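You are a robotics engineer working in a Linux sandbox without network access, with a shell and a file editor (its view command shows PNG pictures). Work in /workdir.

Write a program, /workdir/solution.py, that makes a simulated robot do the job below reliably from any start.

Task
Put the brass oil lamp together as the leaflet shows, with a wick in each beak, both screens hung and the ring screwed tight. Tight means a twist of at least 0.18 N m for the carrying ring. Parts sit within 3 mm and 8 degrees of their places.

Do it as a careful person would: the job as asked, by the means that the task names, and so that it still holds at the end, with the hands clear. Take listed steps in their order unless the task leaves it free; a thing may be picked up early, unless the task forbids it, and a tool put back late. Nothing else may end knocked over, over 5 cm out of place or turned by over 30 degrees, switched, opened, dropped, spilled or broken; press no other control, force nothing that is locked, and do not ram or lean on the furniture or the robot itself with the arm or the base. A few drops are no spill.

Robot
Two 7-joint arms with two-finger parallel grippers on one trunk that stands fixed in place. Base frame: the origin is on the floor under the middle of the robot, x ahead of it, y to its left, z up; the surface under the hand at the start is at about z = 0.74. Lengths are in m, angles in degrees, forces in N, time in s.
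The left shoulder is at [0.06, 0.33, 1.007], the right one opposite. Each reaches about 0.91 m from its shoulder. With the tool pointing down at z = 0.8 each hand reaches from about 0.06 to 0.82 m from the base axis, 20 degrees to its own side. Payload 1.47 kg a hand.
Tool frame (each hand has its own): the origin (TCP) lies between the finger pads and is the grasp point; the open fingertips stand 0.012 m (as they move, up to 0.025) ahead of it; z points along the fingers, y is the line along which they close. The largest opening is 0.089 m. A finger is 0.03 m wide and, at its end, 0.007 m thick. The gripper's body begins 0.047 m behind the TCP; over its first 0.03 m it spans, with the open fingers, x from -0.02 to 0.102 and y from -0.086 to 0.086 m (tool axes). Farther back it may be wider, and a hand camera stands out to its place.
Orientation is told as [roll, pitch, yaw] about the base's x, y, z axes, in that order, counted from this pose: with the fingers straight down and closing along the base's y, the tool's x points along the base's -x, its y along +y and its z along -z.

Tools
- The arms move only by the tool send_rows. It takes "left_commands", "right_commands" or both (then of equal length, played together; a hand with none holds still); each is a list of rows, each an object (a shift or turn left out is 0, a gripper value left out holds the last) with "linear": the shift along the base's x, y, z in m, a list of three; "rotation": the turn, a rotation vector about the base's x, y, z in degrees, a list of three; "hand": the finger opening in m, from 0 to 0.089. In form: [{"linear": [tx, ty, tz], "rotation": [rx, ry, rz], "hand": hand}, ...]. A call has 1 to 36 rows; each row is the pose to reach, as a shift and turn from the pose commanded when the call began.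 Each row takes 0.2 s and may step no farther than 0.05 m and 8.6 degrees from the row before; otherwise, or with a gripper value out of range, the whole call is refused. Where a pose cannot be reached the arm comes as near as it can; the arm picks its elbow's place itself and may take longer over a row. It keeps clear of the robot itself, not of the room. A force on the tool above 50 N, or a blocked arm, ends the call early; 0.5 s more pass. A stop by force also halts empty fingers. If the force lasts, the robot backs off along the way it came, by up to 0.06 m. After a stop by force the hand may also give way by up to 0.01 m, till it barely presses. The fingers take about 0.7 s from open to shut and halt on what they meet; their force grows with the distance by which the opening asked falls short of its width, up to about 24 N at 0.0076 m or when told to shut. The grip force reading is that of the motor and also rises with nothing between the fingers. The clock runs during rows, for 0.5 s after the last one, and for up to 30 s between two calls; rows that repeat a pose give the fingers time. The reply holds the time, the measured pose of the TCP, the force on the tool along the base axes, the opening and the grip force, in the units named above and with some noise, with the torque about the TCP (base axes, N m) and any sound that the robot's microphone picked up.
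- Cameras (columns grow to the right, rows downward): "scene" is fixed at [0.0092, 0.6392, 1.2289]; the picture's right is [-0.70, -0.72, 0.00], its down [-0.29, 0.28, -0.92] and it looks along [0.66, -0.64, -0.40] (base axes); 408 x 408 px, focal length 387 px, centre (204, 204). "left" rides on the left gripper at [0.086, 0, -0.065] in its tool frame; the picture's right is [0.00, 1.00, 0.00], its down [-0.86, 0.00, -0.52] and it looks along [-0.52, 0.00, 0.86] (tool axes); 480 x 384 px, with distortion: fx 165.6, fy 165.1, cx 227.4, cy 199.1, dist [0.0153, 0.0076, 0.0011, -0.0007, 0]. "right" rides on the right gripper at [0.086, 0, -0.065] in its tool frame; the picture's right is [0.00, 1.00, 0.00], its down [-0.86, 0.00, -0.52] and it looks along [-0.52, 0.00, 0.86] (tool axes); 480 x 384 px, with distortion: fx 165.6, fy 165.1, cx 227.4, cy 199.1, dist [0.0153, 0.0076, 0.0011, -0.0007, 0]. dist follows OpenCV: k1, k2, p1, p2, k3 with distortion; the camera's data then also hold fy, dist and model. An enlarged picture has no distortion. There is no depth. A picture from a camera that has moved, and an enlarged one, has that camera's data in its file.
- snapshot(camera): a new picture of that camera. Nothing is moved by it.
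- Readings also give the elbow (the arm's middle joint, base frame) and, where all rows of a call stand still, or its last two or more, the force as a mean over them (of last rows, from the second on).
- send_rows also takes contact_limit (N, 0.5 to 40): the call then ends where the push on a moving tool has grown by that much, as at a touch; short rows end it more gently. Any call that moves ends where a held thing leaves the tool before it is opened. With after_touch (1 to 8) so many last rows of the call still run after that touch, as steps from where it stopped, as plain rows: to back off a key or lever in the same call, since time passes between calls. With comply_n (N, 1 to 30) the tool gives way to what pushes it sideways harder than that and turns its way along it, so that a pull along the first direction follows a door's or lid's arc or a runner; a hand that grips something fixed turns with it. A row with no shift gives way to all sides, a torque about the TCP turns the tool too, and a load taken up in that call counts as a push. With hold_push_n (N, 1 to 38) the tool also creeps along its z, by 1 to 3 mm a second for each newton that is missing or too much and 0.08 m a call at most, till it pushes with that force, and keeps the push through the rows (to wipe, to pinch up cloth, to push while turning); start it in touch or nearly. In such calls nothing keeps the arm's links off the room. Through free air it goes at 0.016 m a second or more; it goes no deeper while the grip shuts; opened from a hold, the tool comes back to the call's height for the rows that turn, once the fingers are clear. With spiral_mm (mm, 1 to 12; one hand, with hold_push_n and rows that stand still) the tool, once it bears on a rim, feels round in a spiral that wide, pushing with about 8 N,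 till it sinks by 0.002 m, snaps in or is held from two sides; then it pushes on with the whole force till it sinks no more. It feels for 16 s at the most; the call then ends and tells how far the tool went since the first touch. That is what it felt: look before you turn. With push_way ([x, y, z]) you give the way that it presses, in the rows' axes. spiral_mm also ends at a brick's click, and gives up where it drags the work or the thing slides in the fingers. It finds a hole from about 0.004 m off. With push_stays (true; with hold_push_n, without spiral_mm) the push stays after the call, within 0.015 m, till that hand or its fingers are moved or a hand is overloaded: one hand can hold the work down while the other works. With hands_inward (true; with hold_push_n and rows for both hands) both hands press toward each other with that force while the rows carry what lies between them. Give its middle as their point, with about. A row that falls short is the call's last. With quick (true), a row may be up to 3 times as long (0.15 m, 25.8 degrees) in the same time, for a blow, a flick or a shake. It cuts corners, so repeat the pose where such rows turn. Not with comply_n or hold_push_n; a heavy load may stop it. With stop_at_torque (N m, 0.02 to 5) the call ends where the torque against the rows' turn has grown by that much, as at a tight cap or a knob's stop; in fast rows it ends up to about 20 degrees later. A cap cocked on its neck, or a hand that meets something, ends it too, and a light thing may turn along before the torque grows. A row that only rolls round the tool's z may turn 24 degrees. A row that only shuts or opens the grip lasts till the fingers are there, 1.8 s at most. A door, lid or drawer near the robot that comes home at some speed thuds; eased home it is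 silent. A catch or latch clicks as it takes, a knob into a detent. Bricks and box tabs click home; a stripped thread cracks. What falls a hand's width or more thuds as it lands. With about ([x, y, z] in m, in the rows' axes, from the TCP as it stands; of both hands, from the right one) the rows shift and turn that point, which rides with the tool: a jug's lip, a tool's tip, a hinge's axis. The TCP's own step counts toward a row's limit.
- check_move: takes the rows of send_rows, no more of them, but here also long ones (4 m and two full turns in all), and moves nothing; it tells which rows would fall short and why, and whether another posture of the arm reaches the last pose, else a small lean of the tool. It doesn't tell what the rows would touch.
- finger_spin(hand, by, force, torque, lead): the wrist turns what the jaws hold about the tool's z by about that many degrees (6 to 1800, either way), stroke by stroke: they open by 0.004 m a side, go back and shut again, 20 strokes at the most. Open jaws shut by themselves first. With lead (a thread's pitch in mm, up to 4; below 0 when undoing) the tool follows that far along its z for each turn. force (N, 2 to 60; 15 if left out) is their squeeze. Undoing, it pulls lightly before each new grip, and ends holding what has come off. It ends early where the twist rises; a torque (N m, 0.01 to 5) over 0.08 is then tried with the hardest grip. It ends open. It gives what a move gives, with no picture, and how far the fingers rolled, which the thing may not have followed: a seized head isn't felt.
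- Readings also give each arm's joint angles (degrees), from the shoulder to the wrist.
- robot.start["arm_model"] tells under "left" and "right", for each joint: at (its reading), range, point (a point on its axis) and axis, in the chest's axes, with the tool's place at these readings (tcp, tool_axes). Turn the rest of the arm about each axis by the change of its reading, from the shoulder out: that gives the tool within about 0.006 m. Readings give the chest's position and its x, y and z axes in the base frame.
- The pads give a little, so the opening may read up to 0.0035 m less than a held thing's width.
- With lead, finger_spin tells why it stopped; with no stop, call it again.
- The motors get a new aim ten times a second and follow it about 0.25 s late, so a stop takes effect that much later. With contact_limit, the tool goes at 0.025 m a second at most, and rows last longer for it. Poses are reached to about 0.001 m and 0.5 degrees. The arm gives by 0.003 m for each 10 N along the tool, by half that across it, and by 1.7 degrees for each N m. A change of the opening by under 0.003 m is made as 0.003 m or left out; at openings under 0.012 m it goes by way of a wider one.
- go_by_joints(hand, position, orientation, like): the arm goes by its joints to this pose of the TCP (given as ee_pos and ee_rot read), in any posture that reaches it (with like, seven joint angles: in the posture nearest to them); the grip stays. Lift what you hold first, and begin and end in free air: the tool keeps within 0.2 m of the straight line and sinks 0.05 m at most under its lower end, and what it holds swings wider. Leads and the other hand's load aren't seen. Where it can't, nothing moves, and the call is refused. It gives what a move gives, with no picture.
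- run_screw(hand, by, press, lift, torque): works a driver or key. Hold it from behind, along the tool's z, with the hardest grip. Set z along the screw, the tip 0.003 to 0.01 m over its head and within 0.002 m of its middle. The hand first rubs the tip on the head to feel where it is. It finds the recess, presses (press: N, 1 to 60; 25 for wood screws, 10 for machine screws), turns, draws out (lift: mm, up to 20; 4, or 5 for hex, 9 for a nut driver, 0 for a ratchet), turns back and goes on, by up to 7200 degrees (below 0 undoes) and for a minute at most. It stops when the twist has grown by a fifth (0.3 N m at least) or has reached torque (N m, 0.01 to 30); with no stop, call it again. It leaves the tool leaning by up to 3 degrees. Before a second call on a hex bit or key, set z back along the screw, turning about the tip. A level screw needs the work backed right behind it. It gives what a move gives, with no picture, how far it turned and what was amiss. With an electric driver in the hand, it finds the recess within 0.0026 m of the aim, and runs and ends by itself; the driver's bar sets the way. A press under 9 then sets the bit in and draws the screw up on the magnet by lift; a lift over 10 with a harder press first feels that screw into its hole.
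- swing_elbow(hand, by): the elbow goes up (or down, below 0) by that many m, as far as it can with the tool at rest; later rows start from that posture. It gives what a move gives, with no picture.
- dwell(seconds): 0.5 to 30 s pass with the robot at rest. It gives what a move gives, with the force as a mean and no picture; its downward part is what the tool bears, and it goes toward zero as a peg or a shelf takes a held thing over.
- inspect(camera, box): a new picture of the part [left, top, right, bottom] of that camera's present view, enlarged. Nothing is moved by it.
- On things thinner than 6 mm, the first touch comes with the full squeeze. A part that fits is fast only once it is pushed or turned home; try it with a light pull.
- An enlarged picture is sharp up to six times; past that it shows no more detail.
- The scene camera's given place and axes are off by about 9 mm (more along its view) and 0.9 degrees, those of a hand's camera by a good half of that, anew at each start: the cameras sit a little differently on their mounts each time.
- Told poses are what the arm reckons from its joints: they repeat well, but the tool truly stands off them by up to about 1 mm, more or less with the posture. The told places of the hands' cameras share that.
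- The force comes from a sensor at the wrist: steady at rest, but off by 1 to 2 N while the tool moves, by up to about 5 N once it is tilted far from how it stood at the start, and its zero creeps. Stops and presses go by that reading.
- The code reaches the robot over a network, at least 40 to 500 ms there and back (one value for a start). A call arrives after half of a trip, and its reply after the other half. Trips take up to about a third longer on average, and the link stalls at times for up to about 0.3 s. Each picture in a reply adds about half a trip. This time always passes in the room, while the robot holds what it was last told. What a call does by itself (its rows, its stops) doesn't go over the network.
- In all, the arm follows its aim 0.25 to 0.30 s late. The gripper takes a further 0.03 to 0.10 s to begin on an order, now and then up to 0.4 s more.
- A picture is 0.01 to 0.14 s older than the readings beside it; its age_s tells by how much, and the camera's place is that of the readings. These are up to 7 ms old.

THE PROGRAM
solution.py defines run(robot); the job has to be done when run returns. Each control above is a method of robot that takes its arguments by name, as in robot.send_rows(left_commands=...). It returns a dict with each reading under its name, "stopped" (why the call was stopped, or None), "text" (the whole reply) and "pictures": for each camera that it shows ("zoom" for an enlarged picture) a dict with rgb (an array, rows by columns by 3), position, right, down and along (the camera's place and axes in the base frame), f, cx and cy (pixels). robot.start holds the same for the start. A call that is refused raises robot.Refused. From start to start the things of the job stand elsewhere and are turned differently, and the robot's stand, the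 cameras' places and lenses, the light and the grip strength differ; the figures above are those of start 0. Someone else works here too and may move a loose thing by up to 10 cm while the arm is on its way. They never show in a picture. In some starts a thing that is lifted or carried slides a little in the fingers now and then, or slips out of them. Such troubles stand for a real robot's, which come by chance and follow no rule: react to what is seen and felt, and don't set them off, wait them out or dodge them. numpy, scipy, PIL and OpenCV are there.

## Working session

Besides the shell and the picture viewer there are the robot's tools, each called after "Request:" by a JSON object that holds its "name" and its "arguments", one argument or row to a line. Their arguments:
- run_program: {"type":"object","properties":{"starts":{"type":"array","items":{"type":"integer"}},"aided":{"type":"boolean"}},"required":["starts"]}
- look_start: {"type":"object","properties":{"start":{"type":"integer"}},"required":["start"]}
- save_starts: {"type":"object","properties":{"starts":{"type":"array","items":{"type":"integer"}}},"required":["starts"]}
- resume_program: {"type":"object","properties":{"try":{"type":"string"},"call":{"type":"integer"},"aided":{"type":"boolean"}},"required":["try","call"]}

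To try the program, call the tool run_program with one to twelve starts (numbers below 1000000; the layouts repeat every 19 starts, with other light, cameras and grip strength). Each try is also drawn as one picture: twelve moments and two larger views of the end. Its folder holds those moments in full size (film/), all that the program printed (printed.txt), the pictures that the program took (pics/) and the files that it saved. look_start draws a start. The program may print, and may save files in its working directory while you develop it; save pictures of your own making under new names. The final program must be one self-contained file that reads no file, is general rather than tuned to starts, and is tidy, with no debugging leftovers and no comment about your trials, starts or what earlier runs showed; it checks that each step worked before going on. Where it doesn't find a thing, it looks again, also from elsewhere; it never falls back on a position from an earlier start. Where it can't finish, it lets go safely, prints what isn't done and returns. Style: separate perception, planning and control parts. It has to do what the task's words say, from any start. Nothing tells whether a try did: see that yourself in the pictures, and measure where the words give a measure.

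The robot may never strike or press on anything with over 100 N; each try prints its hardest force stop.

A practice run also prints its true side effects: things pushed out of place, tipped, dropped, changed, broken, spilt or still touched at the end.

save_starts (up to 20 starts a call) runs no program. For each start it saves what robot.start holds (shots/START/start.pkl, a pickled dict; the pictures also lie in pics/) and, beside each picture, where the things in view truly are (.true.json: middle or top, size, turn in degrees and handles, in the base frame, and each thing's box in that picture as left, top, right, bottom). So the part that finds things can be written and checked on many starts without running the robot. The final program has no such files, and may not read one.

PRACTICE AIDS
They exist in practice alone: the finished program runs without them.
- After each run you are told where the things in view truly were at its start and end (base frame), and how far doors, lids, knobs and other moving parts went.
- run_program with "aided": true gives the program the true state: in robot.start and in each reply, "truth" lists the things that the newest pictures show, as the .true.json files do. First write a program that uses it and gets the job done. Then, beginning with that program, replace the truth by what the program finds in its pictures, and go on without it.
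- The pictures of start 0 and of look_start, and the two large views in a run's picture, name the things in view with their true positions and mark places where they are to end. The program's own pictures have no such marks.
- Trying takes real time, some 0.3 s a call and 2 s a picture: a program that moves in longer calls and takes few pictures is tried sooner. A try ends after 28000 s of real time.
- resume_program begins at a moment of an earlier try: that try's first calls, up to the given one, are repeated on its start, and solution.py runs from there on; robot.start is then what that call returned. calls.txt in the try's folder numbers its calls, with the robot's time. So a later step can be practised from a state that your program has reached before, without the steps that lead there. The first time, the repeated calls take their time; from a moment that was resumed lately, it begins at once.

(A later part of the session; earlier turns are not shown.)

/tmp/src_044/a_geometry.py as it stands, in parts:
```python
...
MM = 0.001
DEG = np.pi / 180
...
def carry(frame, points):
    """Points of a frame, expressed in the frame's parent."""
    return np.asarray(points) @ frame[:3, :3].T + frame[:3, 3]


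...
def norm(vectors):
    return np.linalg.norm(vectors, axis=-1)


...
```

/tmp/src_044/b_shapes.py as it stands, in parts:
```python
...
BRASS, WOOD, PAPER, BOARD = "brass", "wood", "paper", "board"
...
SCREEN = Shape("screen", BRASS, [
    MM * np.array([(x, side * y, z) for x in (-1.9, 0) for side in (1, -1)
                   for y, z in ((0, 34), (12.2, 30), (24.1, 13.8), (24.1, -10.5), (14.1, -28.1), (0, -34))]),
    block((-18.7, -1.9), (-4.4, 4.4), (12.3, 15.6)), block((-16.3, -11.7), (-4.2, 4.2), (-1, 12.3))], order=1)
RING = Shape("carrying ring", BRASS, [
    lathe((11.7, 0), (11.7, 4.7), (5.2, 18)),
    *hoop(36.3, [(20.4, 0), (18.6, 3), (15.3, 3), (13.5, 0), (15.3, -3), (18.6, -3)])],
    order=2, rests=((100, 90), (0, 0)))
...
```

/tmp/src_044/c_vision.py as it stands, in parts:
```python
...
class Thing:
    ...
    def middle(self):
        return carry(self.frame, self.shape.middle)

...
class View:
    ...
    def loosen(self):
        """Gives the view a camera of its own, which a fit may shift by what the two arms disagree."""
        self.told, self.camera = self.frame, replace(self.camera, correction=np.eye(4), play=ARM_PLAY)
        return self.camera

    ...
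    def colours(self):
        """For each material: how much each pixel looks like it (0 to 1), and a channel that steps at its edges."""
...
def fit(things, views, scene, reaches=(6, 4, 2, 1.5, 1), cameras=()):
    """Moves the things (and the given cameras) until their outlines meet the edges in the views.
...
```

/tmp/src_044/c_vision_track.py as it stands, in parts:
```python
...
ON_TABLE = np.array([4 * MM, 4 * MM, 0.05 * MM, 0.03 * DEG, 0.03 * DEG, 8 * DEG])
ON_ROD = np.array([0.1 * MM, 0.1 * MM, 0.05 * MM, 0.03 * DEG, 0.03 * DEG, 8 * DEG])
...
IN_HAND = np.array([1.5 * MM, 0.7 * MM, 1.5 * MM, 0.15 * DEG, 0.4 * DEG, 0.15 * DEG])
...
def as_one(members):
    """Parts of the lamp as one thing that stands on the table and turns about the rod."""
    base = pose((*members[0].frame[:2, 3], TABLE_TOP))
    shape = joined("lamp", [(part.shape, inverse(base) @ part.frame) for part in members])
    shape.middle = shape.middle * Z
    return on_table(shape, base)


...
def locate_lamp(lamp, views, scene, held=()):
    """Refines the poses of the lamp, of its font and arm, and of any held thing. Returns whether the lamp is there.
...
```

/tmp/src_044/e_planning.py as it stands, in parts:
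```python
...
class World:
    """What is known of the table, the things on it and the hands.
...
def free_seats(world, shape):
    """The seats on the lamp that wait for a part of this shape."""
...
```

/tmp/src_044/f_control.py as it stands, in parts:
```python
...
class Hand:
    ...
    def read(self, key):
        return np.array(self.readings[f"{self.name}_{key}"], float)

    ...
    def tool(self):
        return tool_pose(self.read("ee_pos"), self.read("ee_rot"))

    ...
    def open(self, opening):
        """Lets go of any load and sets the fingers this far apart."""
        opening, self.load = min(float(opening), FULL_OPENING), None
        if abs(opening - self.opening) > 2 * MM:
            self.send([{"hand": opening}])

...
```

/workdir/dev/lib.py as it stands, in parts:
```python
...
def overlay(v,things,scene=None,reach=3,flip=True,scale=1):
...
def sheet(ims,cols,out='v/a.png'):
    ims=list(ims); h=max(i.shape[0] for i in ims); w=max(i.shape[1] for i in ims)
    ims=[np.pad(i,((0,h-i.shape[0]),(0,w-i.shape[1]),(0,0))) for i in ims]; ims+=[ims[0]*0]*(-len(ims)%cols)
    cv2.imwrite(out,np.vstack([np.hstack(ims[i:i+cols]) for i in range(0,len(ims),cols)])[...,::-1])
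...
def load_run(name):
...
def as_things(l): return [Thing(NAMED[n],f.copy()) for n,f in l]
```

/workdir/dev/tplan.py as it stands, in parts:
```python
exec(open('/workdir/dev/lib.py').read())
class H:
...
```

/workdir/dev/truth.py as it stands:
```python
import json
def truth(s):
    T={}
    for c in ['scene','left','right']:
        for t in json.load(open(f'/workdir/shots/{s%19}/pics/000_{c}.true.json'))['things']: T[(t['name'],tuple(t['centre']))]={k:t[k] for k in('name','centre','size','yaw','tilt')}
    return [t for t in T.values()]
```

View /workdir/v/a.png

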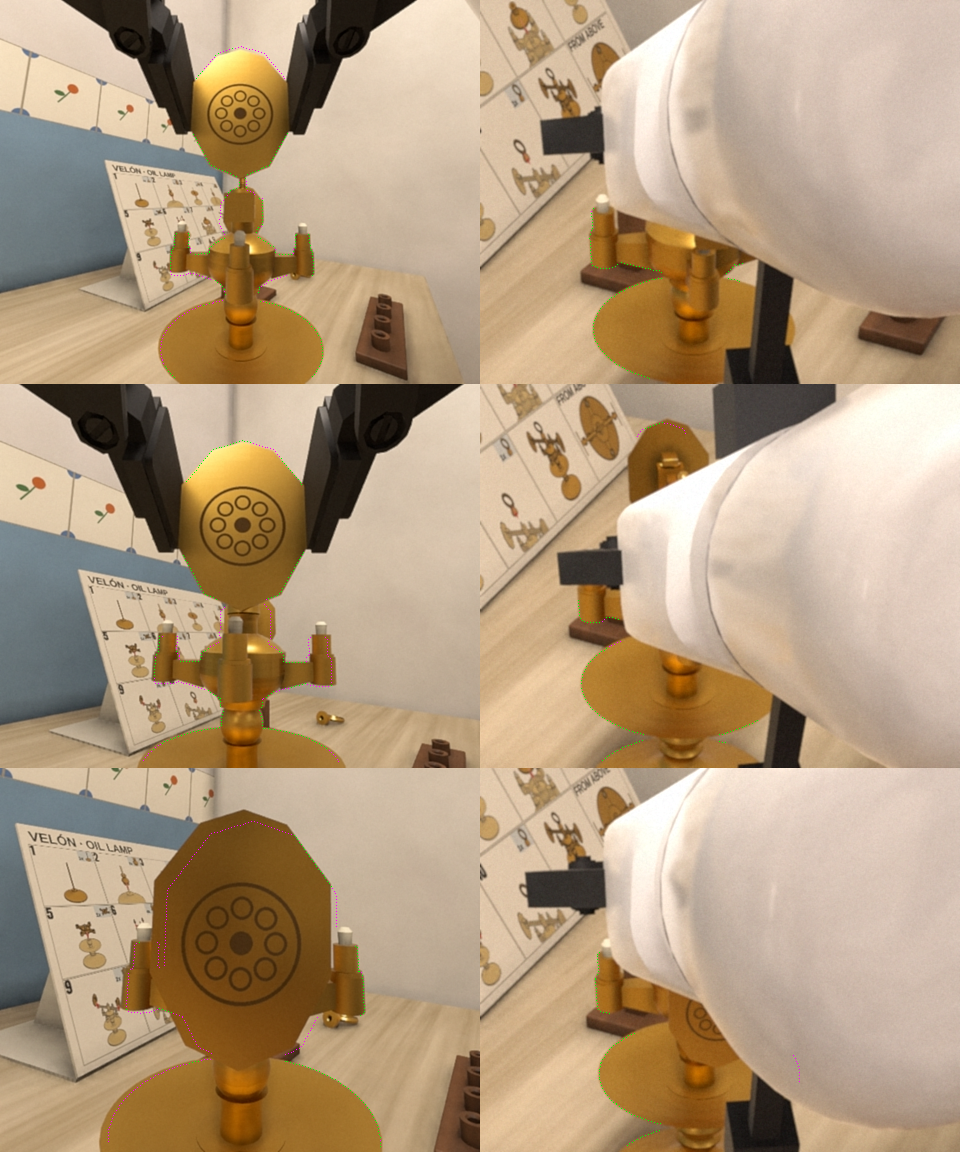

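```bash
cd /workdir; export OMP_NUM_THREADS=1 OPENBLAS_NUM_THREADS=1; cat > /tmp/a2.py <<'E'
exec(open('/workdir/dev/lib.py').read())
d,view,cams=load_run('045_start254')
ims=[]
for n in (363,366,374,380,384,386):
    v=view(n); th=as_things(d['views'][n]['things'])
    lamp=[t for t in th if t.shape.colour==BRASS and t.middle[2]>.79]
    ims+= [overlay(v,lamp,th), np.repeat((v.colours[BRASS][0]*255).astype(np.uint8)[::-1,::-1,None],3,2)]
sheet(ims,4)
print(v.camera.table_colour, view(363).camera.table_colour)
E
python /tmp/a2.py
```

```text
[203.71 172.   133.89] [161.36 137.   103.96]
```

View /workdir/v/a.png

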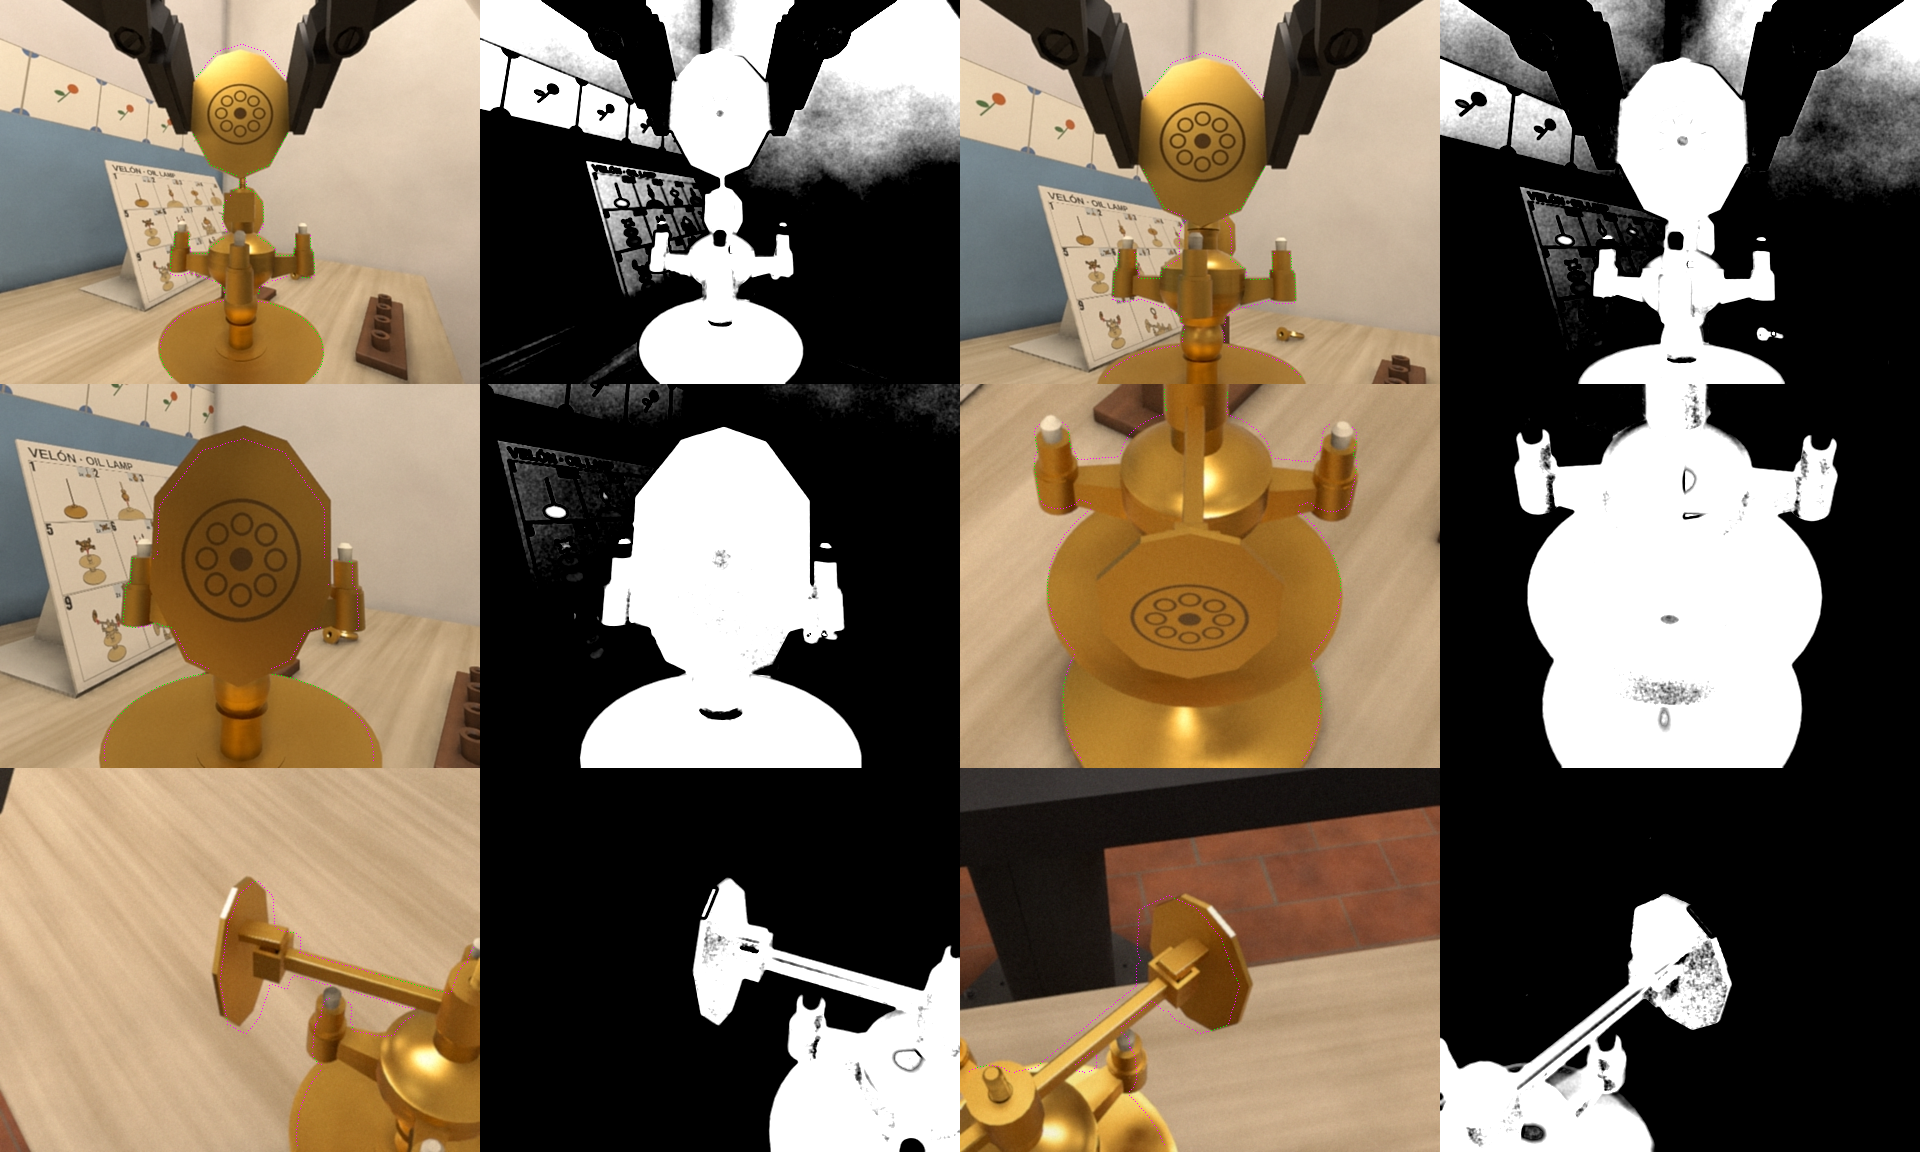

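```bash
cd /workdir; cat src/d_kinematics.py | sed -n 1,175p
```

```text
# ======================================================================================
# Planning: the arms' kinematics and the robot's shape
# ======================================================================================

AMPLE = 0.03  # gaps are counted up to this width
FULL_OPENING = 0.089


class Chain:
    """Kinematics of one arm. Joint angles come in stacks, one posture a row."""

    def __init__(self, model, chest):
        self.zero = np.radians(model["at"])
        self.low, self.high = np.radians(model["range"]).T
        self.points = carry(chest, model["point"])
        self.axes = unit(np.array(model["axis"], float) @ chest[:3, :3].T)
        tool_axes = Rotation.from_matrix(np.array(model["tool_axes"]).T).as_matrix()
        self.tool = chest @ pose(model["tcp"], tool_axes)
        self.skews = np.cross(np.eye(3), self.axes[:, None])
        self.shoulder = self.points[0]
        self.sense, self.roll_sense = np.sign(self.axes[0, 2]), np.sign(self.axes[6] @ self.tool[:3, 2])

    def forward(self, q):
        """The tool's poses, and the points and directions of the joints' axes."""
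        change = (np.atleast_2d(q) - self.zero)[..., None, None]
        turns = np.eye(3) + np.sin(change) * self.skews + (1 - np.cos(change)) * (self.skews @ self.skews)
        count = len(turns)
        points, axes = np.empty((2, count, 7, 3))
        turn, place, previous = np.tile(np.eye(3), (count, 1, 1)), self.points[0], self.points[0]
        for i in range(7):
            place = place + turn @ (self.points[i] - previous)
            points[:, i], axes[:, i], previous = place, turn @ self.axes[i], self.points[i]
            turn = turn @ turns[:, i]
        tools = np.tile(np.eye(4), (count, 1, 1))
        tools[:, :3, :3] = turn @ self.tool[:3, :3]
        tools[:, :3, 3] = place + turn @ (self.tool[:3, 3] - previous)
        return tools, points, axes

    def track(self, q, goals, rounds=3):
        """Least joint motion towards the goals, as the robot follows rows. Also tells which arrived."""
        q = np.array(np.atleast_2d(q), float)
        for done in range(rounds + 1):
            tools, points, axes = self.forward(q)
            error = np.hstack([goals[:, :3, 3] - tools[:, :3, 3], 0.3 * turn_between(tools, goals)])
            if done == rounds or norm(error).max() < 0.1 * MM:
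                break
            rates = np.concatenate([np.cross(axes, tools[:, None, :3, 3] - points), 0.3 * axes], axis=2)
            gram = np.swapaxes(rates, 1, 2) @ rates + 2e-5 * np.eye(6)
            step = (rates @ np.linalg.solve(gram, error[..., None]))[..., 0]
            q += step * np.minimum(1, 0.45 / np.maximum(abs(step).max(axis=1, keepdims=True), 1e-9))
        return q, norm(error) < 0.5 * MM

    def postures(self, goals):
        """Elbow-up postures that reach the goals, with the index of the goal that each reaches."""
        goals = np.asarray(goals)
        swivels = np.radians([(0, 10), (40, 30), (-40, 30), (40, -30), (-40, -30), (75, 45), (-75, 45)])
        index = np.repeat(np.arange(len(goals)), len(swivels))
        goals, (swivel, lean) = goals[index], np.tile(swivels, (len(goals), 1)).T
        wrist = goals[:, :3, 3] - 0.25 * goals[:, :3, 2] - self.shoulder
        q = np.tile(np.radians([0, 0, 0, 100, 0, 70, 0]), (len(goals), 1))
        q[:, 0] = self.sense * np.arctan2(wrist[:, 1], wrist[:, 0]) + swivel
        q[:, 1], q[:, 2] = lean, -swivel
        for _ in range(2):
            tools, _, axes = self.forward(q)
            q[:, 6] += np.sum(turn_between(tools, goals) * axes[:, 6], axis=1)
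        q, arrived = self.track(q, goals, rounds=16)
        q[:, 6] = wrap(q[:, 6])
        keep = arrived & (self.slack(q) > 0)
        return q[keep], index[keep]

    def slack(self, q):
        """How far postures are from the joints' ends, a stretched elbow and a straight or folded wrist."""
        low = np.maximum(self.low + 5 * DEG, np.radians([-180, -100, -180, 36, -135, 6, -180]))
        high = np.minimum(self.high - 5 * DEG, np.radians([180, 100, 180, 169, 135, 168, 180]))
        return np.minimum(q - low, high - q).min(axis=-1)

    def spheres(self, q):
        """Spheres (x, y, z, radius) that cover the arm from its shoulder to its flange."""
        tools, points, axes = self.forward(q)
        shoulder, upper, elbow, wrist, hub = (points[:, i] for i in (0, 2, 3, 4, 6))
        forearm = wrist - 0.17 * axes[:, 4] * np.sign(np.sum(axes[:, 4] * (wrist - elbow), axis=1))[:, None]
        flange = tools[:, :3, 3] - 0.17 * tools[:, :3, 2]
        spheres = []
        for a, b, radii in ((shoulder, upper, (0.105, 0.095, 0.07, 0.07)), (elbow, forearm, (0.092, 0.088, 0.07)),
                            (forearm, wrist, (0.055, 0.055, 0.06, 0.068)), (wrist, hub, (0.068, 0.052, 0.052)),
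                            (hub, flange, (0.052, 0.047, 0.047))):
            for i, radius in enumerate(radii):
                spheres.append(np.c_[a + (b - a) * i / (len(radii) - 1), np.full(len(a), radius)])
        return tools, np.stack(spheres, axis=1)

    def column(self):
        return np.array([[*(self.shoulder - drop * Z), 0.07] for drop in (0.08, 0.14, 0.2, 0.26)])


def fingertip(opening):
    """How far the fingertips stand ahead of the tool's origin."""
    return np.sqrt(0.055 ** 2 - (opening / 2 - 0.009) ** 2) - 0.0302


def hand_boxes(opening):
    """The gripper as boxes in the tool's frame: their poses and half sizes. The pads come first."""
    half, tip = opening / 2 / MM, fingertip(opening) / MM
    finger = [(16, half, half + 7, tip - 41, tip), (9, half + 7, half + 14, tip - 45, tip - 6),
              (14, half + 2, half + 24, tip - 62, tip - 41), (8, half + 18, half + 47, tip - 98, tip - 54),
              (14, 13 + max(half - 11, 0) / 2, half + 14, -50, tip - 50)]
    spans = [((-x, x), sorted((side * y0, side * y1)), (z0, z1)) for x, y0, y1, z0, z1 in finger for side in (1, -1)]
    spans += [((-23, 23), (-51, 51), (-62, -47)), ((-28, 28), (-51, 51), (-90, -62)),
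              ((-36, 36), (-50, 50), (-150, -90)), ((-56, -28), (-17, 17), (-116, -79))]
    spans = np.array(spans) * MM
    poses = [pose(middle) for middle in spans.mean(axis=2)]
    poses += [pose((0.088, 0, -0.079)) @ spin(Y, -31 * DEG), pose((0.056, 0, -0.103)) @ spin(Y, -33 * DEG)]
    halves = np.vstack([np.diff(spans)[..., 0] / 2, (0.015, 0.015, 0.015), (0.028, 0.007, 0.005)])
    return np.array(poses), halves


HAND_SPHERES = np.array([(0, 0, -0.115, 0.065), (0, 0.04, -0.06, 0.05), (0, -0.04, -0.06, 0.05),
                         (0, 0.035, -0.005, 0.035), (0, -0.035, -0.005, 0.035),
                         (0.088, 0, -0.079, 0.028), (0.055, 0, -0.1, 0.025)])


def hand_spheres(tools):
    centres = carry_all(tools, HAND_SPHERES[:, :3])
    return np.concatenate([centres, np.tile(HAND_SPHERES[:, 3:], (len(tools), 1, 1))], axis=2)


@cache
def hand_shape(opening_mm):
    return Shape("hand", None, box_corners(hand_boxes(opening_mm * MM)).reshape(-1, 8, 3), grain=4 * MM)


def box_corners(boxes):
    poses, halves = boxes
    return ((CORNERS * halves[:, None]) @ np.swapaxes(poses[:, :3, :3], 1, 2) + poses[:, None, :3, 3]).reshape(-1, 3)


def box_gap(tools, boxes, cloud):
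    """The gap between boxes that ride on the tool and a cloud of small spheres, for each tool pose."""
    poses, halves = boxes
    corners = box_corners(boxes)
    low, high = np.float32([corners.min(axis=0) - AMPLE, corners.max(axis=0) + AMPLE])[..., None]
    turns = np.float32(np.concatenate(poses[:, :3, :3], axis=1).T)
    shifts, halves = np.float32([np.einsum("bi,bij->bj", poses[:, :3, 3], poses[:, :3, :3]), halves])[..., None]
    middles, span = tools[:, :3, 3], norm(corners).max() + AMPLE
    gaps = np.full(len(tools), AMPLE)
    if len(tools) == 0 or len(cloud) == 0:
        return gaps
    near = (cloud[:, :3] > middles.min(axis=0) - span) & (cloud[:, :3] < middles.max(axis=0) + span)
    cloud = cloud[near.all(axis=1)]
    points = cloud[:, :3].T.astype(np.float32)
    for i, tool in enumerate(tools.astype(np.float32)):
        local = tool[:3, :3].T @ (points - tool[:3, 3:])
        inside = np.flatnonzero(np.all((local > low) & (local < high), axis=0))
        if len(inside):
            beyond = np.maximum(abs((turns @ local[:, inside]).reshape(len(poses), 3, -1) - shifts) - halves, 0)
            gaps[i] = min(AMPLE, (np.sqrt((beyond ** 2).sum(axis=1).min(axis=0)) - cloud[inside, 3]).min())
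    return gaps


class Space:
    """The room as one arm meets it: the table, the walls, the other arm's links and two clouds of things.

    `work` is what the hand is meant to come close to; gaps to it count threefold.
    """

    def __init__(self, chain, table, other_arm, things, work):
        self.chain, self.table, self.other_arm, self.things, self.work = chain, table, other_arm, things, work
        self.tree = cKDTree(np.vstack([things, work])[::11, :3])

    def wall_gap(self, points):
        return np.minimum(points[..., 1] - self.table.right, self.table.back - points[..., 0]) - 0.012

    def floor_gap(self, tools, boxes):
        """How high the boxes stay over the table, for each tool pose."""
        return (tools[:, 2, :3] @ box_corners(boxes).T).min(axis=1) + tools[:, 2, 3] - self.table.top
```

```bash
cd /workdir; python - <<'E'
import re,glob,numpy as np,collections
S=collections.defaultdict(list)
for f in sorted(glob.glob('runs/04[0-5]_*/log.txt')):
    for l in open(f):
        m=re.match(r'LOCATE#(\d+) (\w+) d\[([^\]]*)\].*s([\d.]+)/(\d+) \| foot \[([^\]]*)\]',l)
        if m: S[m[2]].append((np.hypot(*map(float,m[6].split())),f.split('/')[1],m[1]))
for k,v in S.items():
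    a=np.array([x[0] for x in v]); print(k,len(a),np.percentile(a,[50,90,97,100]).round(1),[(round(x[0],1),x[1],x[2]) for x in sorted(v)[-6:]])
E
grep -c "spiral_mm" runs/04[0-5]_*/log.txt | awk -F: '{s+=$2} END{print s}'; grep -l truth runs/*/printed.txt 2>/dev/null | head; ls runs | sed 's/_start.*//' | uniq -c | tail -30 | tr '\n' ' '
```

```text
baluster 87 [0.9 1.9 2.8 3.2] [(np.float64(2.1), '045_start260', '11'), (np.float64(2.1), '043_start244', '26'), (np.float64(2.8), '040_start209', '11'), (np.float64(3.0), '045_start254', '5'), (np.float64(3.1), '042_start229', '8'), (np.float64(3.2), '041_start222', '11')]
dish 88 [1.7 3.4 3.9 5.8] [(np.float64(3.7), '043_start243', '7'), (np.float64(3.8), '041_start217', '11'), (np.float64(3.8), '043_start241', '17'), (np.float64(4.0), '042_start229', '13'), (np.float64(4.0), '043_start242', '10'), (np.float64(5.8), '043_start247', '13')]
bead 86 [0.5 1.3 2.  2.5] [(np.float64(1.9), '043_start238', '21'), (np.float64(1.9), '045_start251', '16'), (np.float64(2.0), '042_start229', '18'), (np.float64(2.0), '042_start229', '19'), (np.float64(2.2), '045_start251', '15'), (np.float64(2.5), '041_start221', '15')]
font 86 [0.5 2.  2.4 2.6] [(np.float64(2.2), '043_start244', '41'), (np.float64(2.3), '041_start216', '38'), (np.float64(2.3), '042_start231', '20'), (np.float64(2.4), '043_start238', '25'), (np.float64(2.6), '041_start214', '20'), (np.float64(2.6), '040_start226', '23')]
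holder 344 [0.5 1.8 2.6 3.9] [(np.float64(3.0), '042_start229', '38'), (np.float64(3.0), '043_start247', '33'), (np.float64(3.1), '042_start225', '28'), (np.float64(3.4), '043_start242', '40'), (np.float64(3.4), '041_start223', '40'), (np.float64(3.9), '042_start229', '43')]
cover 86 [0.6 2.1 2.7 3.1] [(np.float64(2.4), '041_start222', '51'), (np.float64(2.6), '045_start251', '49'), (np.float64(2.6), '045_start260', '51'), (np.float64(2.8), '043_start244', '66'), (np.float64(3.0), '042_start225', '48'), (np.float64(3.1), '041_start215', '48')]
arm 86 [0.4 1.8 2.5 3. ] [(np.float64(2.1), '043_start247', '53'), (np.float64(2.2), '042_start224', '47'), (np.float64(2.4), '043_start245', '54'), (np.float64(2.5), '042_start227', '68'), (np.float64(3.0), '042_start225', '53'), (np.float64(3.0), '041_start223', '50')]
screen 176 [0.5 2.2 3.5 5.2] [(np.float64(3.5), '041_start223', '60'), (np.float64(3.5), '042_start231', '56'), (np.float64(3.5), '041_start221', '94'), (np.float64(3.6), '042_start224', '57'), (np.float64(4.1), '042_start231', '61'), (np.float64(5.2), '045_start254', '76')]
ring 84 [0.4 1.6 2.6 3.4] [(np.float64(2.2), '041_start217', '80'), (np.float64(2.4), '043_start238', '74'), (np.float64(2.6), '041_start215', '68'), (np.float64(2.6), '042_start228', '80'), (np.float64(2.9), '041_start212', '81'), (np.float64(3.4), '042_start229', '76')]
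148
      1 016       1 017       4 018       1 019       1 020       4 021       4 022       4 023       2 024       2 025       4 026       6 027       1 028       1 029       4 030      12 031       1 032      12 033      12 034       6 035      12 036       1 037       1 038      12 039       4 040      12 041      12 042      12 043      12 044       3 045 
```

```bash
cd /workdir; export OMP_NUM_THREADS=1 OPENBLAS_NUM_THREADS=1; python - <<'E'
import re,glob,numpy as np,collections
S=collections.Counter();N=collections.Counter()
for f in sorted(glob.glob('runs/04[0-5]_*/log.txt')):
    cur=None;hit=False
    for l in open(f):
        m=re.match(r'LOCATE#(\d+) (\w+)',l)
        if m: cur=m[2];N[cur]+=.5
        if 'spiral_mm' in l: S[cur]+=1
print(S,N)
E
cat > /tmp/a3.py <<'E'
exec(open('/workdir/dev/lib.py').read())
import copy
def relocate(d,view,r,give):
    th=as_things(r['after']); lamp=[th[i] for i in r['lamp']]
    for t,b in zip(lamp,r['before']): t.frame=b.copy()
    V=[view(n) for n in r['views']]
    held=[th[-1]] if r['part']==len(th)-1 and r['part'] not in r['lamp'] else []
    scene=[t for t in th if t not in held]
    for h in held: h.give=IN_HAND; h.axes=V[0].tool[:3,:3]
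    cameras=[v.loosen() for v in V[1:]]
    rigid=[p for p in lamp if p.shape not in (SCREEN,RING)]
    body=as_one(rigid); body.give=give
    others=[t for t in scene if t not in rigid]
    fit([body,*held],V,others+[body,*held],(6,4,3,2,1.5,1,1),cameras)
    return body,held
G=[ON_TABLE,np.array([4*MM,4*MM,1*MM,.03*DEG,.03*DEG,8*DEG]),np.array([4*MM,4*MM,1*MM,.2*DEG,.2*DEG,8*DEG])]
if __name__=='__main__':
  res=[]
  for run in sys.argv[1:]:
    d,view,cams=load_run(run)
    L=[(k,r) for k,r in enumerate(d['log']) if r['kind']=='locate']
    for k,r in L:
        name=r['after'][r['part']][0]
        if name not in('screen','screen arm','carrying ring'): continue
        out=[relocate(d,view,r,g) for g in G]
        print(run,k,name,view(r['views'][0]).hand,len(out[0][1]),*[f"| {carry(b.frame,(0,0,.12))*1000} s{b.support:.2f}/{b.seen}" for b,h in out])
E
python /tmp/a3.py 045_start254 042_start231 041_start223
```

```text
Counter({'dish': 39, 'baluster': 21, 'screen': 19, 'ring': 18, 'bead': 13, 'font': 13, 'holder': 10, 'arm': 9, 'cover': 6}) Counter({'holder': 172.0, 'screen': 88.0, 'dish': 44.0, 'baluster': 43.5, 'bead': 43.0, 'font': 43.0, 'cover': 43.0, 'arm': 43.0, 'ring': 42.0})
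045_start254 65 screen arm right 1 | [499.32   8.06 860.  ] s0.91/339 | [499.02   8.44 860.96] s0.91/342 | [499.03   8.48 860.97] s0.91/338
045_start254 66 screen arm right 1 | [499.43   8.16 860.01] s0.92/350 | [499.14   8.62 861.02] s0.91/349 | [499.14   8.59 861.01] s0.91/345
045_start254 67 screen arm right 0 | [499.44   8.43 860.01] s0.89/548 | [499.21   8.75 861.38] s0.91/562 | [499.2    8.74 861.36] s0.91/552
045_start254 70 screen right 1 | [499.55   7.67 860.  ] s0.82/421 | [499.63   7.62 860.24] s0.83/416 | [499.49   7.79 860.07] s0.81/424
045_start254 71 screen right 1 | [499.12   8.75 860.  ] s0.87/427 | [499.42   8.58 860.83] s0.87/428 | [499.32   8.67 860.66] s0.87/434
045_start254 72 screen right 0 | [499.78   8.55 860.  ] s0.80/459 | [499.9    8.33 861.16] s0.83/455 | [499.89   8.43 861.1 ] s0.83/457
045_start254 75 screen right 1 | [500.18   7.75 860.  ] s0.79/245 | [499.51   9.6  861.77] s0.87/246 | [499.48   9.54 861.7 ] s0.87/252
045_start254 76 screen right 1 | [504.12   4.32 860.01] s0.70/250 | [501.02   7.7  861.6 ] s0.88/251 | [501.04   7.81 861.67] s0.87/253
045_start254 77 screen right 0 | [501.06   4.91 860.  ] s0.67/220 | [500.51   8.78 861.79] s0.86/220 | [500.04   8.5  861.81] s0.87/219
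045_start254 82 screen left 0 | [499.62   6.73 860.  ] s0.80/479 | [499.66   6.68 859.96] s0.81/471 | [499.74   6.78 859.98] s0.80/480
042_start231 51 screen arm left 1 | [424.62 -30.72 860.  ] s0.88/360 | [424.7  -30.65 858.88] s0.90/353 | [424.7  -30.76 858.88] s0.90/356
042_start231 52 screen arm left 1 | [424.74 -30.69 860.  ] s0.88/383 | [424.73 -30.5  858.75] s0.89/381 | [424.77 -30.53 858.78] s0.88/379
042_start231 53 screen arm left 0 | [424.78 -30.64 860.  ] s0.89/644 | [424.83 -30.56 859.16] s0.91/647 | [424.62 -30.36 859.29] s0.91/641
042_start231 56 screen right 1 | [428.13 -29.48 859.99] s0.81/434 | [428.15 -29.25 859.27] s0.91/430 | [428.15 -29.29 859.26] s0.93/432
042_start231 57 screen right 1 | [427.64 -28.34 859.99] s0.83/400 | [427.84 -28.6  859.41] s0.86/394 | [427.75 -28.59 859.54] s0.86/400
042_start231 58 screen right 0 | [429.47 -29.9  859.98] s0.79/388 | [427.92 -28.42 859.18] s0.92/380 | [427.92 -28.5  859.13] s0.90/381
042_start231 61 screen right 1 | [425.32 -29.28 860.  ] s0.91/406 | [425.36 -29.34 859.65] s0.91/401 | [425.44 -29.3  859.69] s0.93/390
042_start231 62 screen right 1 | [425.5  -28.82 860.  ] s0.95/390 | [425.58 -28.9  859.63] s0.96/378 | [425.54 -28.95 859.62] s0.97/377
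042_start231 63 screen right 0 | [425.31 -29.46 860.  ] s0.93/401 | [425.38 -29.61 859.69] s0.93/410 | [425.47 -29.47 859.55] s0.94/398
042_start231 72 carrying ring left 1 | [425.06 -30.19 860.  ] s0.91/258 | [425.28 -30.63 859.03] s0.94/257 | [425.3  -30.63 859.03] s0.94/256
042_start231 73 carrying ring left 1 | [425.31 -30.51 859.99] s0.90/351 | [425.59 -30.93 859.  ] s0.91/350 | [425.6  -30.92 858.94] s0.92/353
042_start231 74 carrying ring left 0 | [425.17 -30.93 860.  ] s0.96/450 | [425.15 -31.04 859.75] s0.96/441 | [425.15 -31.13 859.71] s0.96/452
042_start231 75 carrying ring left 0 | [425.89 -31.39 860.  ] s0.95/342 | [426.07 -31.9  859.57] s0.96/342 | [426.12 -31.92 859.54] s0.96/340
041_start223 50 screen arm right 1 | [511.81 -20.76 860.  ] s0.92/355 | [511.79 -20.89 860.61] s0.92/360 | [511.83 -20.85 860.56] s0.92/366
041_start223 51 screen arm right 1 | [511.89 -20.87 860.  ] s0.92/372 | [512.   -21.02 860.76] s0.93/380 | [511.93 -21.   860.73] s0.93/379
041_start223 52 screen arm right 0 | [512.11 -20.48 860.01] s0.91/563 | [512.2  -20.71 860.88] s0.94/560 | [512.21 -20.78 861.04] s0.94/557
041_start223 55 screen right 1 | [512.5  -21.3  859.99] s0.85/416 | [512.3  -20.97 859.45] s0.90/407 | [512.31 -20.99 859.45] s0.91/409
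041_start223 56 screen right 1 | [511.91 -20.4  859.99] s0.85/389 | [512.05 -20.48 859.42] s0.89/387 | [512.03 -20.54 859.44] s0.88/394
041_start223 57 screen right 0 | [512.53 -20.51 859.99] s0.87/372 | [512.27 -19.92 859.67] s0.86/360 | [512.29 -19.95 859.79] s0.86/365
041_start223 60 screen left 1 | [510.13 -18.09 859.99] s0.93/553 | [510.05 -18.59 859.54] s0.93/567 | [510.02 -18.46 859.68] s0.94/559
041_start223 61 screen left 1 | [510.37 -17.98 859.98] s0.90/632 | [510.23 -18.64 859.38] s0.92/638 | [510.21 -18.52 859.41] s0.94/630
041_start223 62 screen left 0 | [510.   -17.45 859.99] s0.92/644 | [509.94 -18.27 859.37] s0.94/641 | [509.93 -18.17 859.47] s0.95/644
041_start223 65 carrying ring left 1 | [509.57 -18.56 860.  ] s0.94/254 | [509.76 -18.7  859.53] s0.94/255 | [509.73 -18.7  859.53] s0.94/257
041_start223 66 carrying ring left 1 | [510.   -18.61 860.  ] s0.95/344 | [510.14 -18.78 859.52] s0.97/341 | [510.16 -18.93 859.12] s0.95/345
041_start223 67 carrying ring left 0 | [509.45 -18.64 860.  ] s0.96/435 | [509.49 -18.77 859.66] s0.97/437 | [509.4  -18.9  859.98] s0.97/436
041_start223 68 carrying ring left 0 | [510.63 -21.08 860.  ] s0.98/371 | [510.55 -20.94 860.13] s0.97/370 | [510.59 -20.96 860.12] s0.98/375
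```

```bash
cd /workdir; export OMP_NUM_THREADS=1 OPENBLAS_NUM_THREADS=1; grep -n "def free_seats" -A28 src/e_planning.py; grep -n "def seated_tool" -A22 src/e_planning.py; grep -n "class Seat" -A25 src/e_planning.py; grep -n "class World" -A75 src/e_planning.py
```

```text
259:def free_seats(world, shape):
260-    """The seats on the lamp that wait for a part of this shape."""
261-    foot = world.lamp[0]
262-    if shape is WICK:
263-        seats = [Seat(world.mounted(FONT)[0], turn @ WICK_SOCKET, 11.6 * MM) for turn in symmetries(FONT)]
264-    elif shape is SCREEN:
265-        # The arm tips on the rod: a socket sinks under a screen, and it stands high while the other one is loaded.
266-        arm, sag = world.mounted(ARM)[0], 74 * MM * ARM_TIP
267-        sunk = inverse(arm.frame) @ raised(levelled(arm), -sag)
268-        depth = 13.3 * MM + sag * (1 + len(world.mounted(SCREEN)))
269-        seats = [Seat(arm, sunk @ turn @ SCREEN_SOCKET, depth) for turn in symmetries(ARM)]
270-    else:
271-        host = world.mounted(FONT)[0] if shape is ARM else foot
272-        # The screen arm is to lie square to the right hand's reach, so that this hand gets at both its ends.
273-        turn = heading(foot.frame[:3, 3] - world.hands[1].chain.shoulder) + np.pi / 2 - heading(host.frame[:2, 0])
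274-        turn -= wrap(turn, np.pi / 2) * (shape is ARM)
275-        height = foot.frame[2, 3] + STACK[shape] - host.frame[2, 3]
276-        seats = [Seat(host, pose(height * Z) @ spin(Z, turn), FOOT.height - STACK[shape])]
277-    taken = [part.frame[:3, 3] for part in world.mounted(shape)]
278-    return [seat for seat in seats if all(norm(seat.frame[:3, 3] - place) > 0.02 for place in taken)]
279-
280-
281-def plan_fetch(world, parts, seats):
282-    """Shares the seats out among the parts. Returns the easiest pick and its seat, or None.
283-
284-    The hand that picks a part can seat it, or else pass it to the other hand.
285-    """
286-    shape = parts[0].shape
287-
556:def seated_tool(hand, seat):
557-    """The tool's pose that brings its load into a seat with the least turn."""
558-    part = hand.load
559-    if part.shape.order and part.shape is not RING:
560-        frames = seat.frame @ symmetries(part.shape)
561-        return frames[np.argmin(norm(turn_between(part.frame, frames)))] @ hand.grip.tool
562-    turn = Rotation.align_vectors(seat.frame[:3, 2], part.frame[:3, 2])[0].as_matrix()
563-    return pose(seat.frame[:3, 3], turn @ part.frame[:3, :3]) @ hand.grip.tool
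564-
565-
566-def plan_stop(space, tools, extras):
567-    """The best posture for waiting with open fingers at one of these tool poses, or None."""
568-    postures, costs = best_postures(space, np.array(tools)[:, None])
569-    costs += extras + tightness(space.hand_gap(np.array(tools), hand_boxes(FULL_OPENING)) - 0.01)
570-    return postures[np.argmin(costs)] if np.isfinite(costs).any() else None
571-
572-
573-def plan_home(world, hand):
574-    """Where a hand waits, out of the other one's way, with its camera on the lamp's site."""
575-    options = list(itertools.product((0.31, 0.35), (0.38, 0.34, 0.30), (15, 5, -5)))
576-    tools = []
577-    for x, y, tilt in options:
578-        place = np.array([x, hand.side * y, world.table.top + 0.37])
70:class Seat:
71-    """Where a part is to go, on a host or else on the table, and how deep it goes in there."""
72-    host: Thing | None
73-    local: np.ndarray
74-    depth: float
75-
76-    @property
77-    def frame(self):
78-        return self.host.frame @ self.local if self.host else self.local
79-
80-    @property
81-    def entry(self):
82-        """How far over the seat a hand comes and goes: clear of it with the part, and clear of the part without."""
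83-        return max(self.depth + 0.025, 0.065)
84-
85-    def frames(self, shape):
86-        """All the poses in which a part of this shape fills the seat; on the table it may face any way."""
87-        frames = self.frame @ symmetries(shape)
88-        if self.host or (self.frame[2, 2] > 0.99 and not shape.order):
89-            return frames
90-        turns = [twist(np.r_[0, 0, 0, 0, 0, yaw], carry(self.frame, shape.middle)) for yaw in np.arange(12) * 30 * DEG]
91-        return np.concatenate([turn @ frames for turn in turns])
92-
93-
94-@dataclass(eq=False)
95-class Reach:
202:class World:
203-    """What is known of the table, the things on it and the hands.
204-
205-    `lamp` lists the foot and what is on it, and `site` is where it is to be built. `attempts` counts what
206-    has been tried since a part was last put anywhere: picks by hand and grip, pushes by their way.
207-    `ring_torque` is the twist that the ring has taken, once it is tight.
208-    `daring` is how much closer than usual a hand may pass other things.
209-    """
210-    table: Table
211-    hands: list
212-    things: list = field(default_factory=list)
213-    lamp: list = field(default_factory=list)
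214-    site: np.ndarray = field(default_factory=lambda: np.array([0.5, 0, TABLE_TOP]))
215-    ring_torque: float | None = None
216-    attempts: Counter = field(default_factory=Counter)
217-    daring: float = 0.0
218-
219-    def other(self, hand):
220-        return self.hands[hand is self.hands[0]]
221-
222-    def loose(self, shape=None):
223-        held = [hand.load for hand in self.hands]
224-        return [thing for thing in self.things if thing not in self.lamp + held and shape in (None, thing.shape)]
225-
226-    def mounted(self, shape):
227-        return [thing for thing in self.lamp if thing.shape is shape]
228-
229-    def mount(self, part):
230-        """Counts a part to the lamp."""
231-        self.things += [part] * (part not in self.things)
232-        self.lamp.append(part)
233-        balance_arm(self.lamp)
234-
235-    def space(self, hand, posture=None, work=(), ignoring=()):
236-        """The room for a hand, with the other arm where it is or else in the given posture."""
237-        other = self.other(hand)
238-        tools, links = other.chain.spheres(other.q if posture is None else posture)
239-        things = [thing for thing in self.things if thing not in (hand.load, *work, *ignoring)]
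240-        things.append(Thing(hand_shape(round(other.opening / MM)), tools[0]))
241-        cloud = cloud_of(things) - (0, 0, 0, self.daring)
242-        return Space(hand.chain, self.table, np.vstack([links[0], other.chain.column()]), cloud, cloud_of(work))
243-
244-    def free_space(self, hand, work=(), ignoring=()):
245-        """The room for a hand once the other one is out of the way."""
246-        return self.space(hand, self.other(hand).home, work, ignoring)
247-
248-
249-def cloud_of(things):
250-    return np.vstack([np.empty((0, 4))] + [thing.cloud for thing in things])
251-
252-
253-def passable(world, reach):
254-    """Whether a hand gets from where it waits to the entry of a piece of work."""
255-    hand = reach.hand
256-    return plan_travel(world.free_space(hand), hand.home, reach.posture, hand_boxes(reach.opening)) is not None
257-
258-
259-def free_seats(world, shape):
260-    """The seats on the lamp that wait for a part of this shape."""
261-    foot = world.lamp[0]
262-    if shape is WICK:
263-        seats = [Seat(world.mounted(FONT)[0], turn @ WICK_SOCKET, 11.6 * MM) for turn in symmetries(FONT)]
264-    elif shape is SCREEN:
265-        # The arm tips on the rod: a socket sinks under a screen, and it stands high while the other one is loaded.
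266-        arm, sag = world.mounted(ARM)[0], 74 * MM * ARM_TIP
267-        sunk = inverse(arm.frame) @ raised(levelled(arm), -sag)
268-        depth = 13.3 * MM + sag * (1 + len(world.mounted(SCREEN)))
269-        seats = [Seat(arm, sunk @ turn @ SCREEN_SOCKET, depth) for turn in symmetries(ARM)]
270-    else:
271-        host = world.mounted(FONT)[0] if shape is ARM else foot
272-        # The screen arm is to lie square to the right hand's reach, so that this hand gets at both its ends.
273-        turn = heading(foot.frame[:3, 3] - world.hands[1].chain.shoulder) + np.pi / 2 - heading(host.frame[:2, 0])
274-        turn -= wrap(turn, np.pi / 2) * (shape is ARM)
275-        height = foot.frame[2, 3] + STACK[shape] - host.frame[2, 3]
276-        seats = [Seat(host, pose(height * Z) @ spin(Z, turn), FOOT.height - STACK[shape])]
277-    taken = [part.frame[:3, 3] for part in world.mounted(shape)]
```

```bash
cd /workdir; export OMP_NUM_THREADS=1 OPENBLAS_NUM_THREADS=1; cat > dev/tz.py <<'E'
# how a free height in the lamp's fit changes the aim at each seat, against where the part truly went in
exec(open('/workdir/dev/lib.py').read())
import collections
_as_one=as_one; ROD0=ON_ROD.copy()
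def variant(z):
    global as_one,ON_ROD
    def f(m):
        b=_as_one(m); b.give=b.give.copy(); b.give[2]=z; return b
    as_one=f; ON_ROD=ROD0.copy(); ON_ROD[2]=z
def aim(view,r):
    th=as_things(r['after']); lamp=[th[i] for i in r['lamp']]
    for t,b in zip(lamp,r['before']): t.frame=b.copy()
    V=[view(n) for n in r['views']]; h=th[-1]; scene=th[:-1]
    d0=as_things(view.d['views'][r['views'][0]]['things']); load=min((t for t in d0 if t.shape is h.shape),key=lambda t:norm(t.middle-h.middle))
    if norm(load.middle-h.middle)<.003: h.frame=load.frame
    h.give=IN_HAND; h.axes=V[0].tool[:3,:3]
    locate_lamp(lamp,V,scene,[h])
    w=World(None,[None,type('H',(),dict(chain=type('C',(),dict(shoulder=np.zeros(3)))))],scene,lamp)
    s=min(free_seats(w,h.shape),key=lambda s:norm((s.frame-h.frame)[:2,3]))
    return (s.frame-h.frame)[:2,3]*1000
out=[]
for run in sys.argv[2:]:
    d,view,cams=load_run(run); view.d=d
    T=open(f'runs/{run}/log.txt').read().split('\n')
    P=lambda l:np.array(list(map(float,re.search(r' P\[([^\]]*)\]',l)[1].split())))
    for i,l in enumerate(T):
        m=re.match(r'LOCATE#(\d+) (\w+)',l)
        if not m or 'contact_limit' not in T[i+2]: continue
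        j=i+2
        while 'contact_limit' in T[j+1] or 'spiral_mm' in T[j+1]: j+=1
        spiral=any('spiral_mm' in x for x in T[i+2:j+1]); r=d['log'][int(m[1])]
        went=P(T[j])[:2]-view(r['views'][0]).tool[:2,3]*1000
        e=[]
        for z in (.05*MM,.4*MM,MM): variant(z); e.append(went-aim(view,r))
        out.append((run,int(m[1]),m[2],spiral,e))
pickle.dump(out,open(sys.argv[1],'wb'))
E
R=$(ls runs | grep "^04[0-35]_"); A=$(echo "$R" | sed -n '1~2p'); B=$(echo "$R" | sed -n '2~2p'); time (python dev/tz.py /tmp/z1.pkl $A & python dev/tz.py /tmp/z2.pkl $B; wait)
cat > /tmp/zs.py <<'E'
import pickle,numpy as np,collections
np.set_printoptions(precision=2,suppress=True,linewidth=200)
o=pickle.load(open('/tmp/z1.pkl','rb'))+pickle.load(open('/tmp/z2.pkl','rb'))
for name in dict.fromkeys(x[2] for x in o):
    for sp in (False,True):
        e=np.array([np.linalg.norm(x[4],axis=1) for x in o if x[2]==name and x[3]==sp])
        if len(e): print(name,sp,len(e),'mean',e.mean(0),'p90',np.percentile(e,90,axis=0),'max',e.max(0))
E
python /tmp/zs.py
```

```text
baluster False 26 mean [0.49 0.49 0.67] p90 [0.79 0.77 1.08] max [0.91 0.9  1.64]
baluster True 17 mean [1.98 2.   1.97] p90 [4.23 4.3  4.15] max [6.74 6.76 6.84]
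dish False 13 mean [0.43 0.52 0.69] p90 [0.67 1.04 0.9 ] max [1.3  2.3  3.91]
dish True 31 mean [3.08 3.08 3.04] p90 [5.59 5.5  5.26] max [7.47 7.61 7.23]
bead False 31 mean [0.5  0.52 0.55] p90 [0.92 0.9  0.96] max [1.4  1.52 1.76]
bead True 12 mean [1.37 1.35 1.15] p90 [2.66 2.42 2.09] max [2.89 2.87 2.56]
font False 31 mean [0.54 0.57 0.6 ] p90 [0.88 0.92 1.06] max [1.03 1.16 1.24]
font True 12 mean [1.41 1.32 1.27] p90 [2.43 2.29 2.09] max [2.47 2.44 2.42]
holder False 162 mean [0.58 0.59 0.65] p90 [1.01 1.02 1.16] max [1.38 1.69 2.06]
holder True 10 mean [2.81 2.8  2.8 ] p90 [3.49 3.48 3.49] max [3.98 4.19 4.37]
cover False 37 mean [0.63 0.61 0.61] p90 [1.09 1.11 1.15] max [2.16 2.1  1.99]
cover True 6 mean [1.9  1.76 1.47] p90 [2.41 2.23 1.86] max [2.52 2.33 1.86]
arm False 34 mean [0.54 0.53 0.51] p90 [0.87 0.82 0.82] max [1.19 1.23 1.27]
arm True 9 mean [1.35 1.35 1.26] p90 [2.07 2.03 1.78] max [2.38 2.47 2.43]
screen False 69 mean [0.72 0.68 0.71] p90 [1.22 1.16 1.23] max [1.81 1.34 1.76]
screen True 19 mean [2.72 2.41 2.27] p90 [4.12 3.67 3.61] max [5.46 5.26 5.02]
ring False 24 mean [0.88 0.89 0.87] p90 [1.21 1.34 1.29] max [2.23 2.18 2.13]
ring True 18 mean [1.61 1.58 1.48] p90 [2.78 2.75 2.72] max [3.11 3.19 3.18]
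real	2m59.247s
user	5m39.141s
sys	0m1.500s
```

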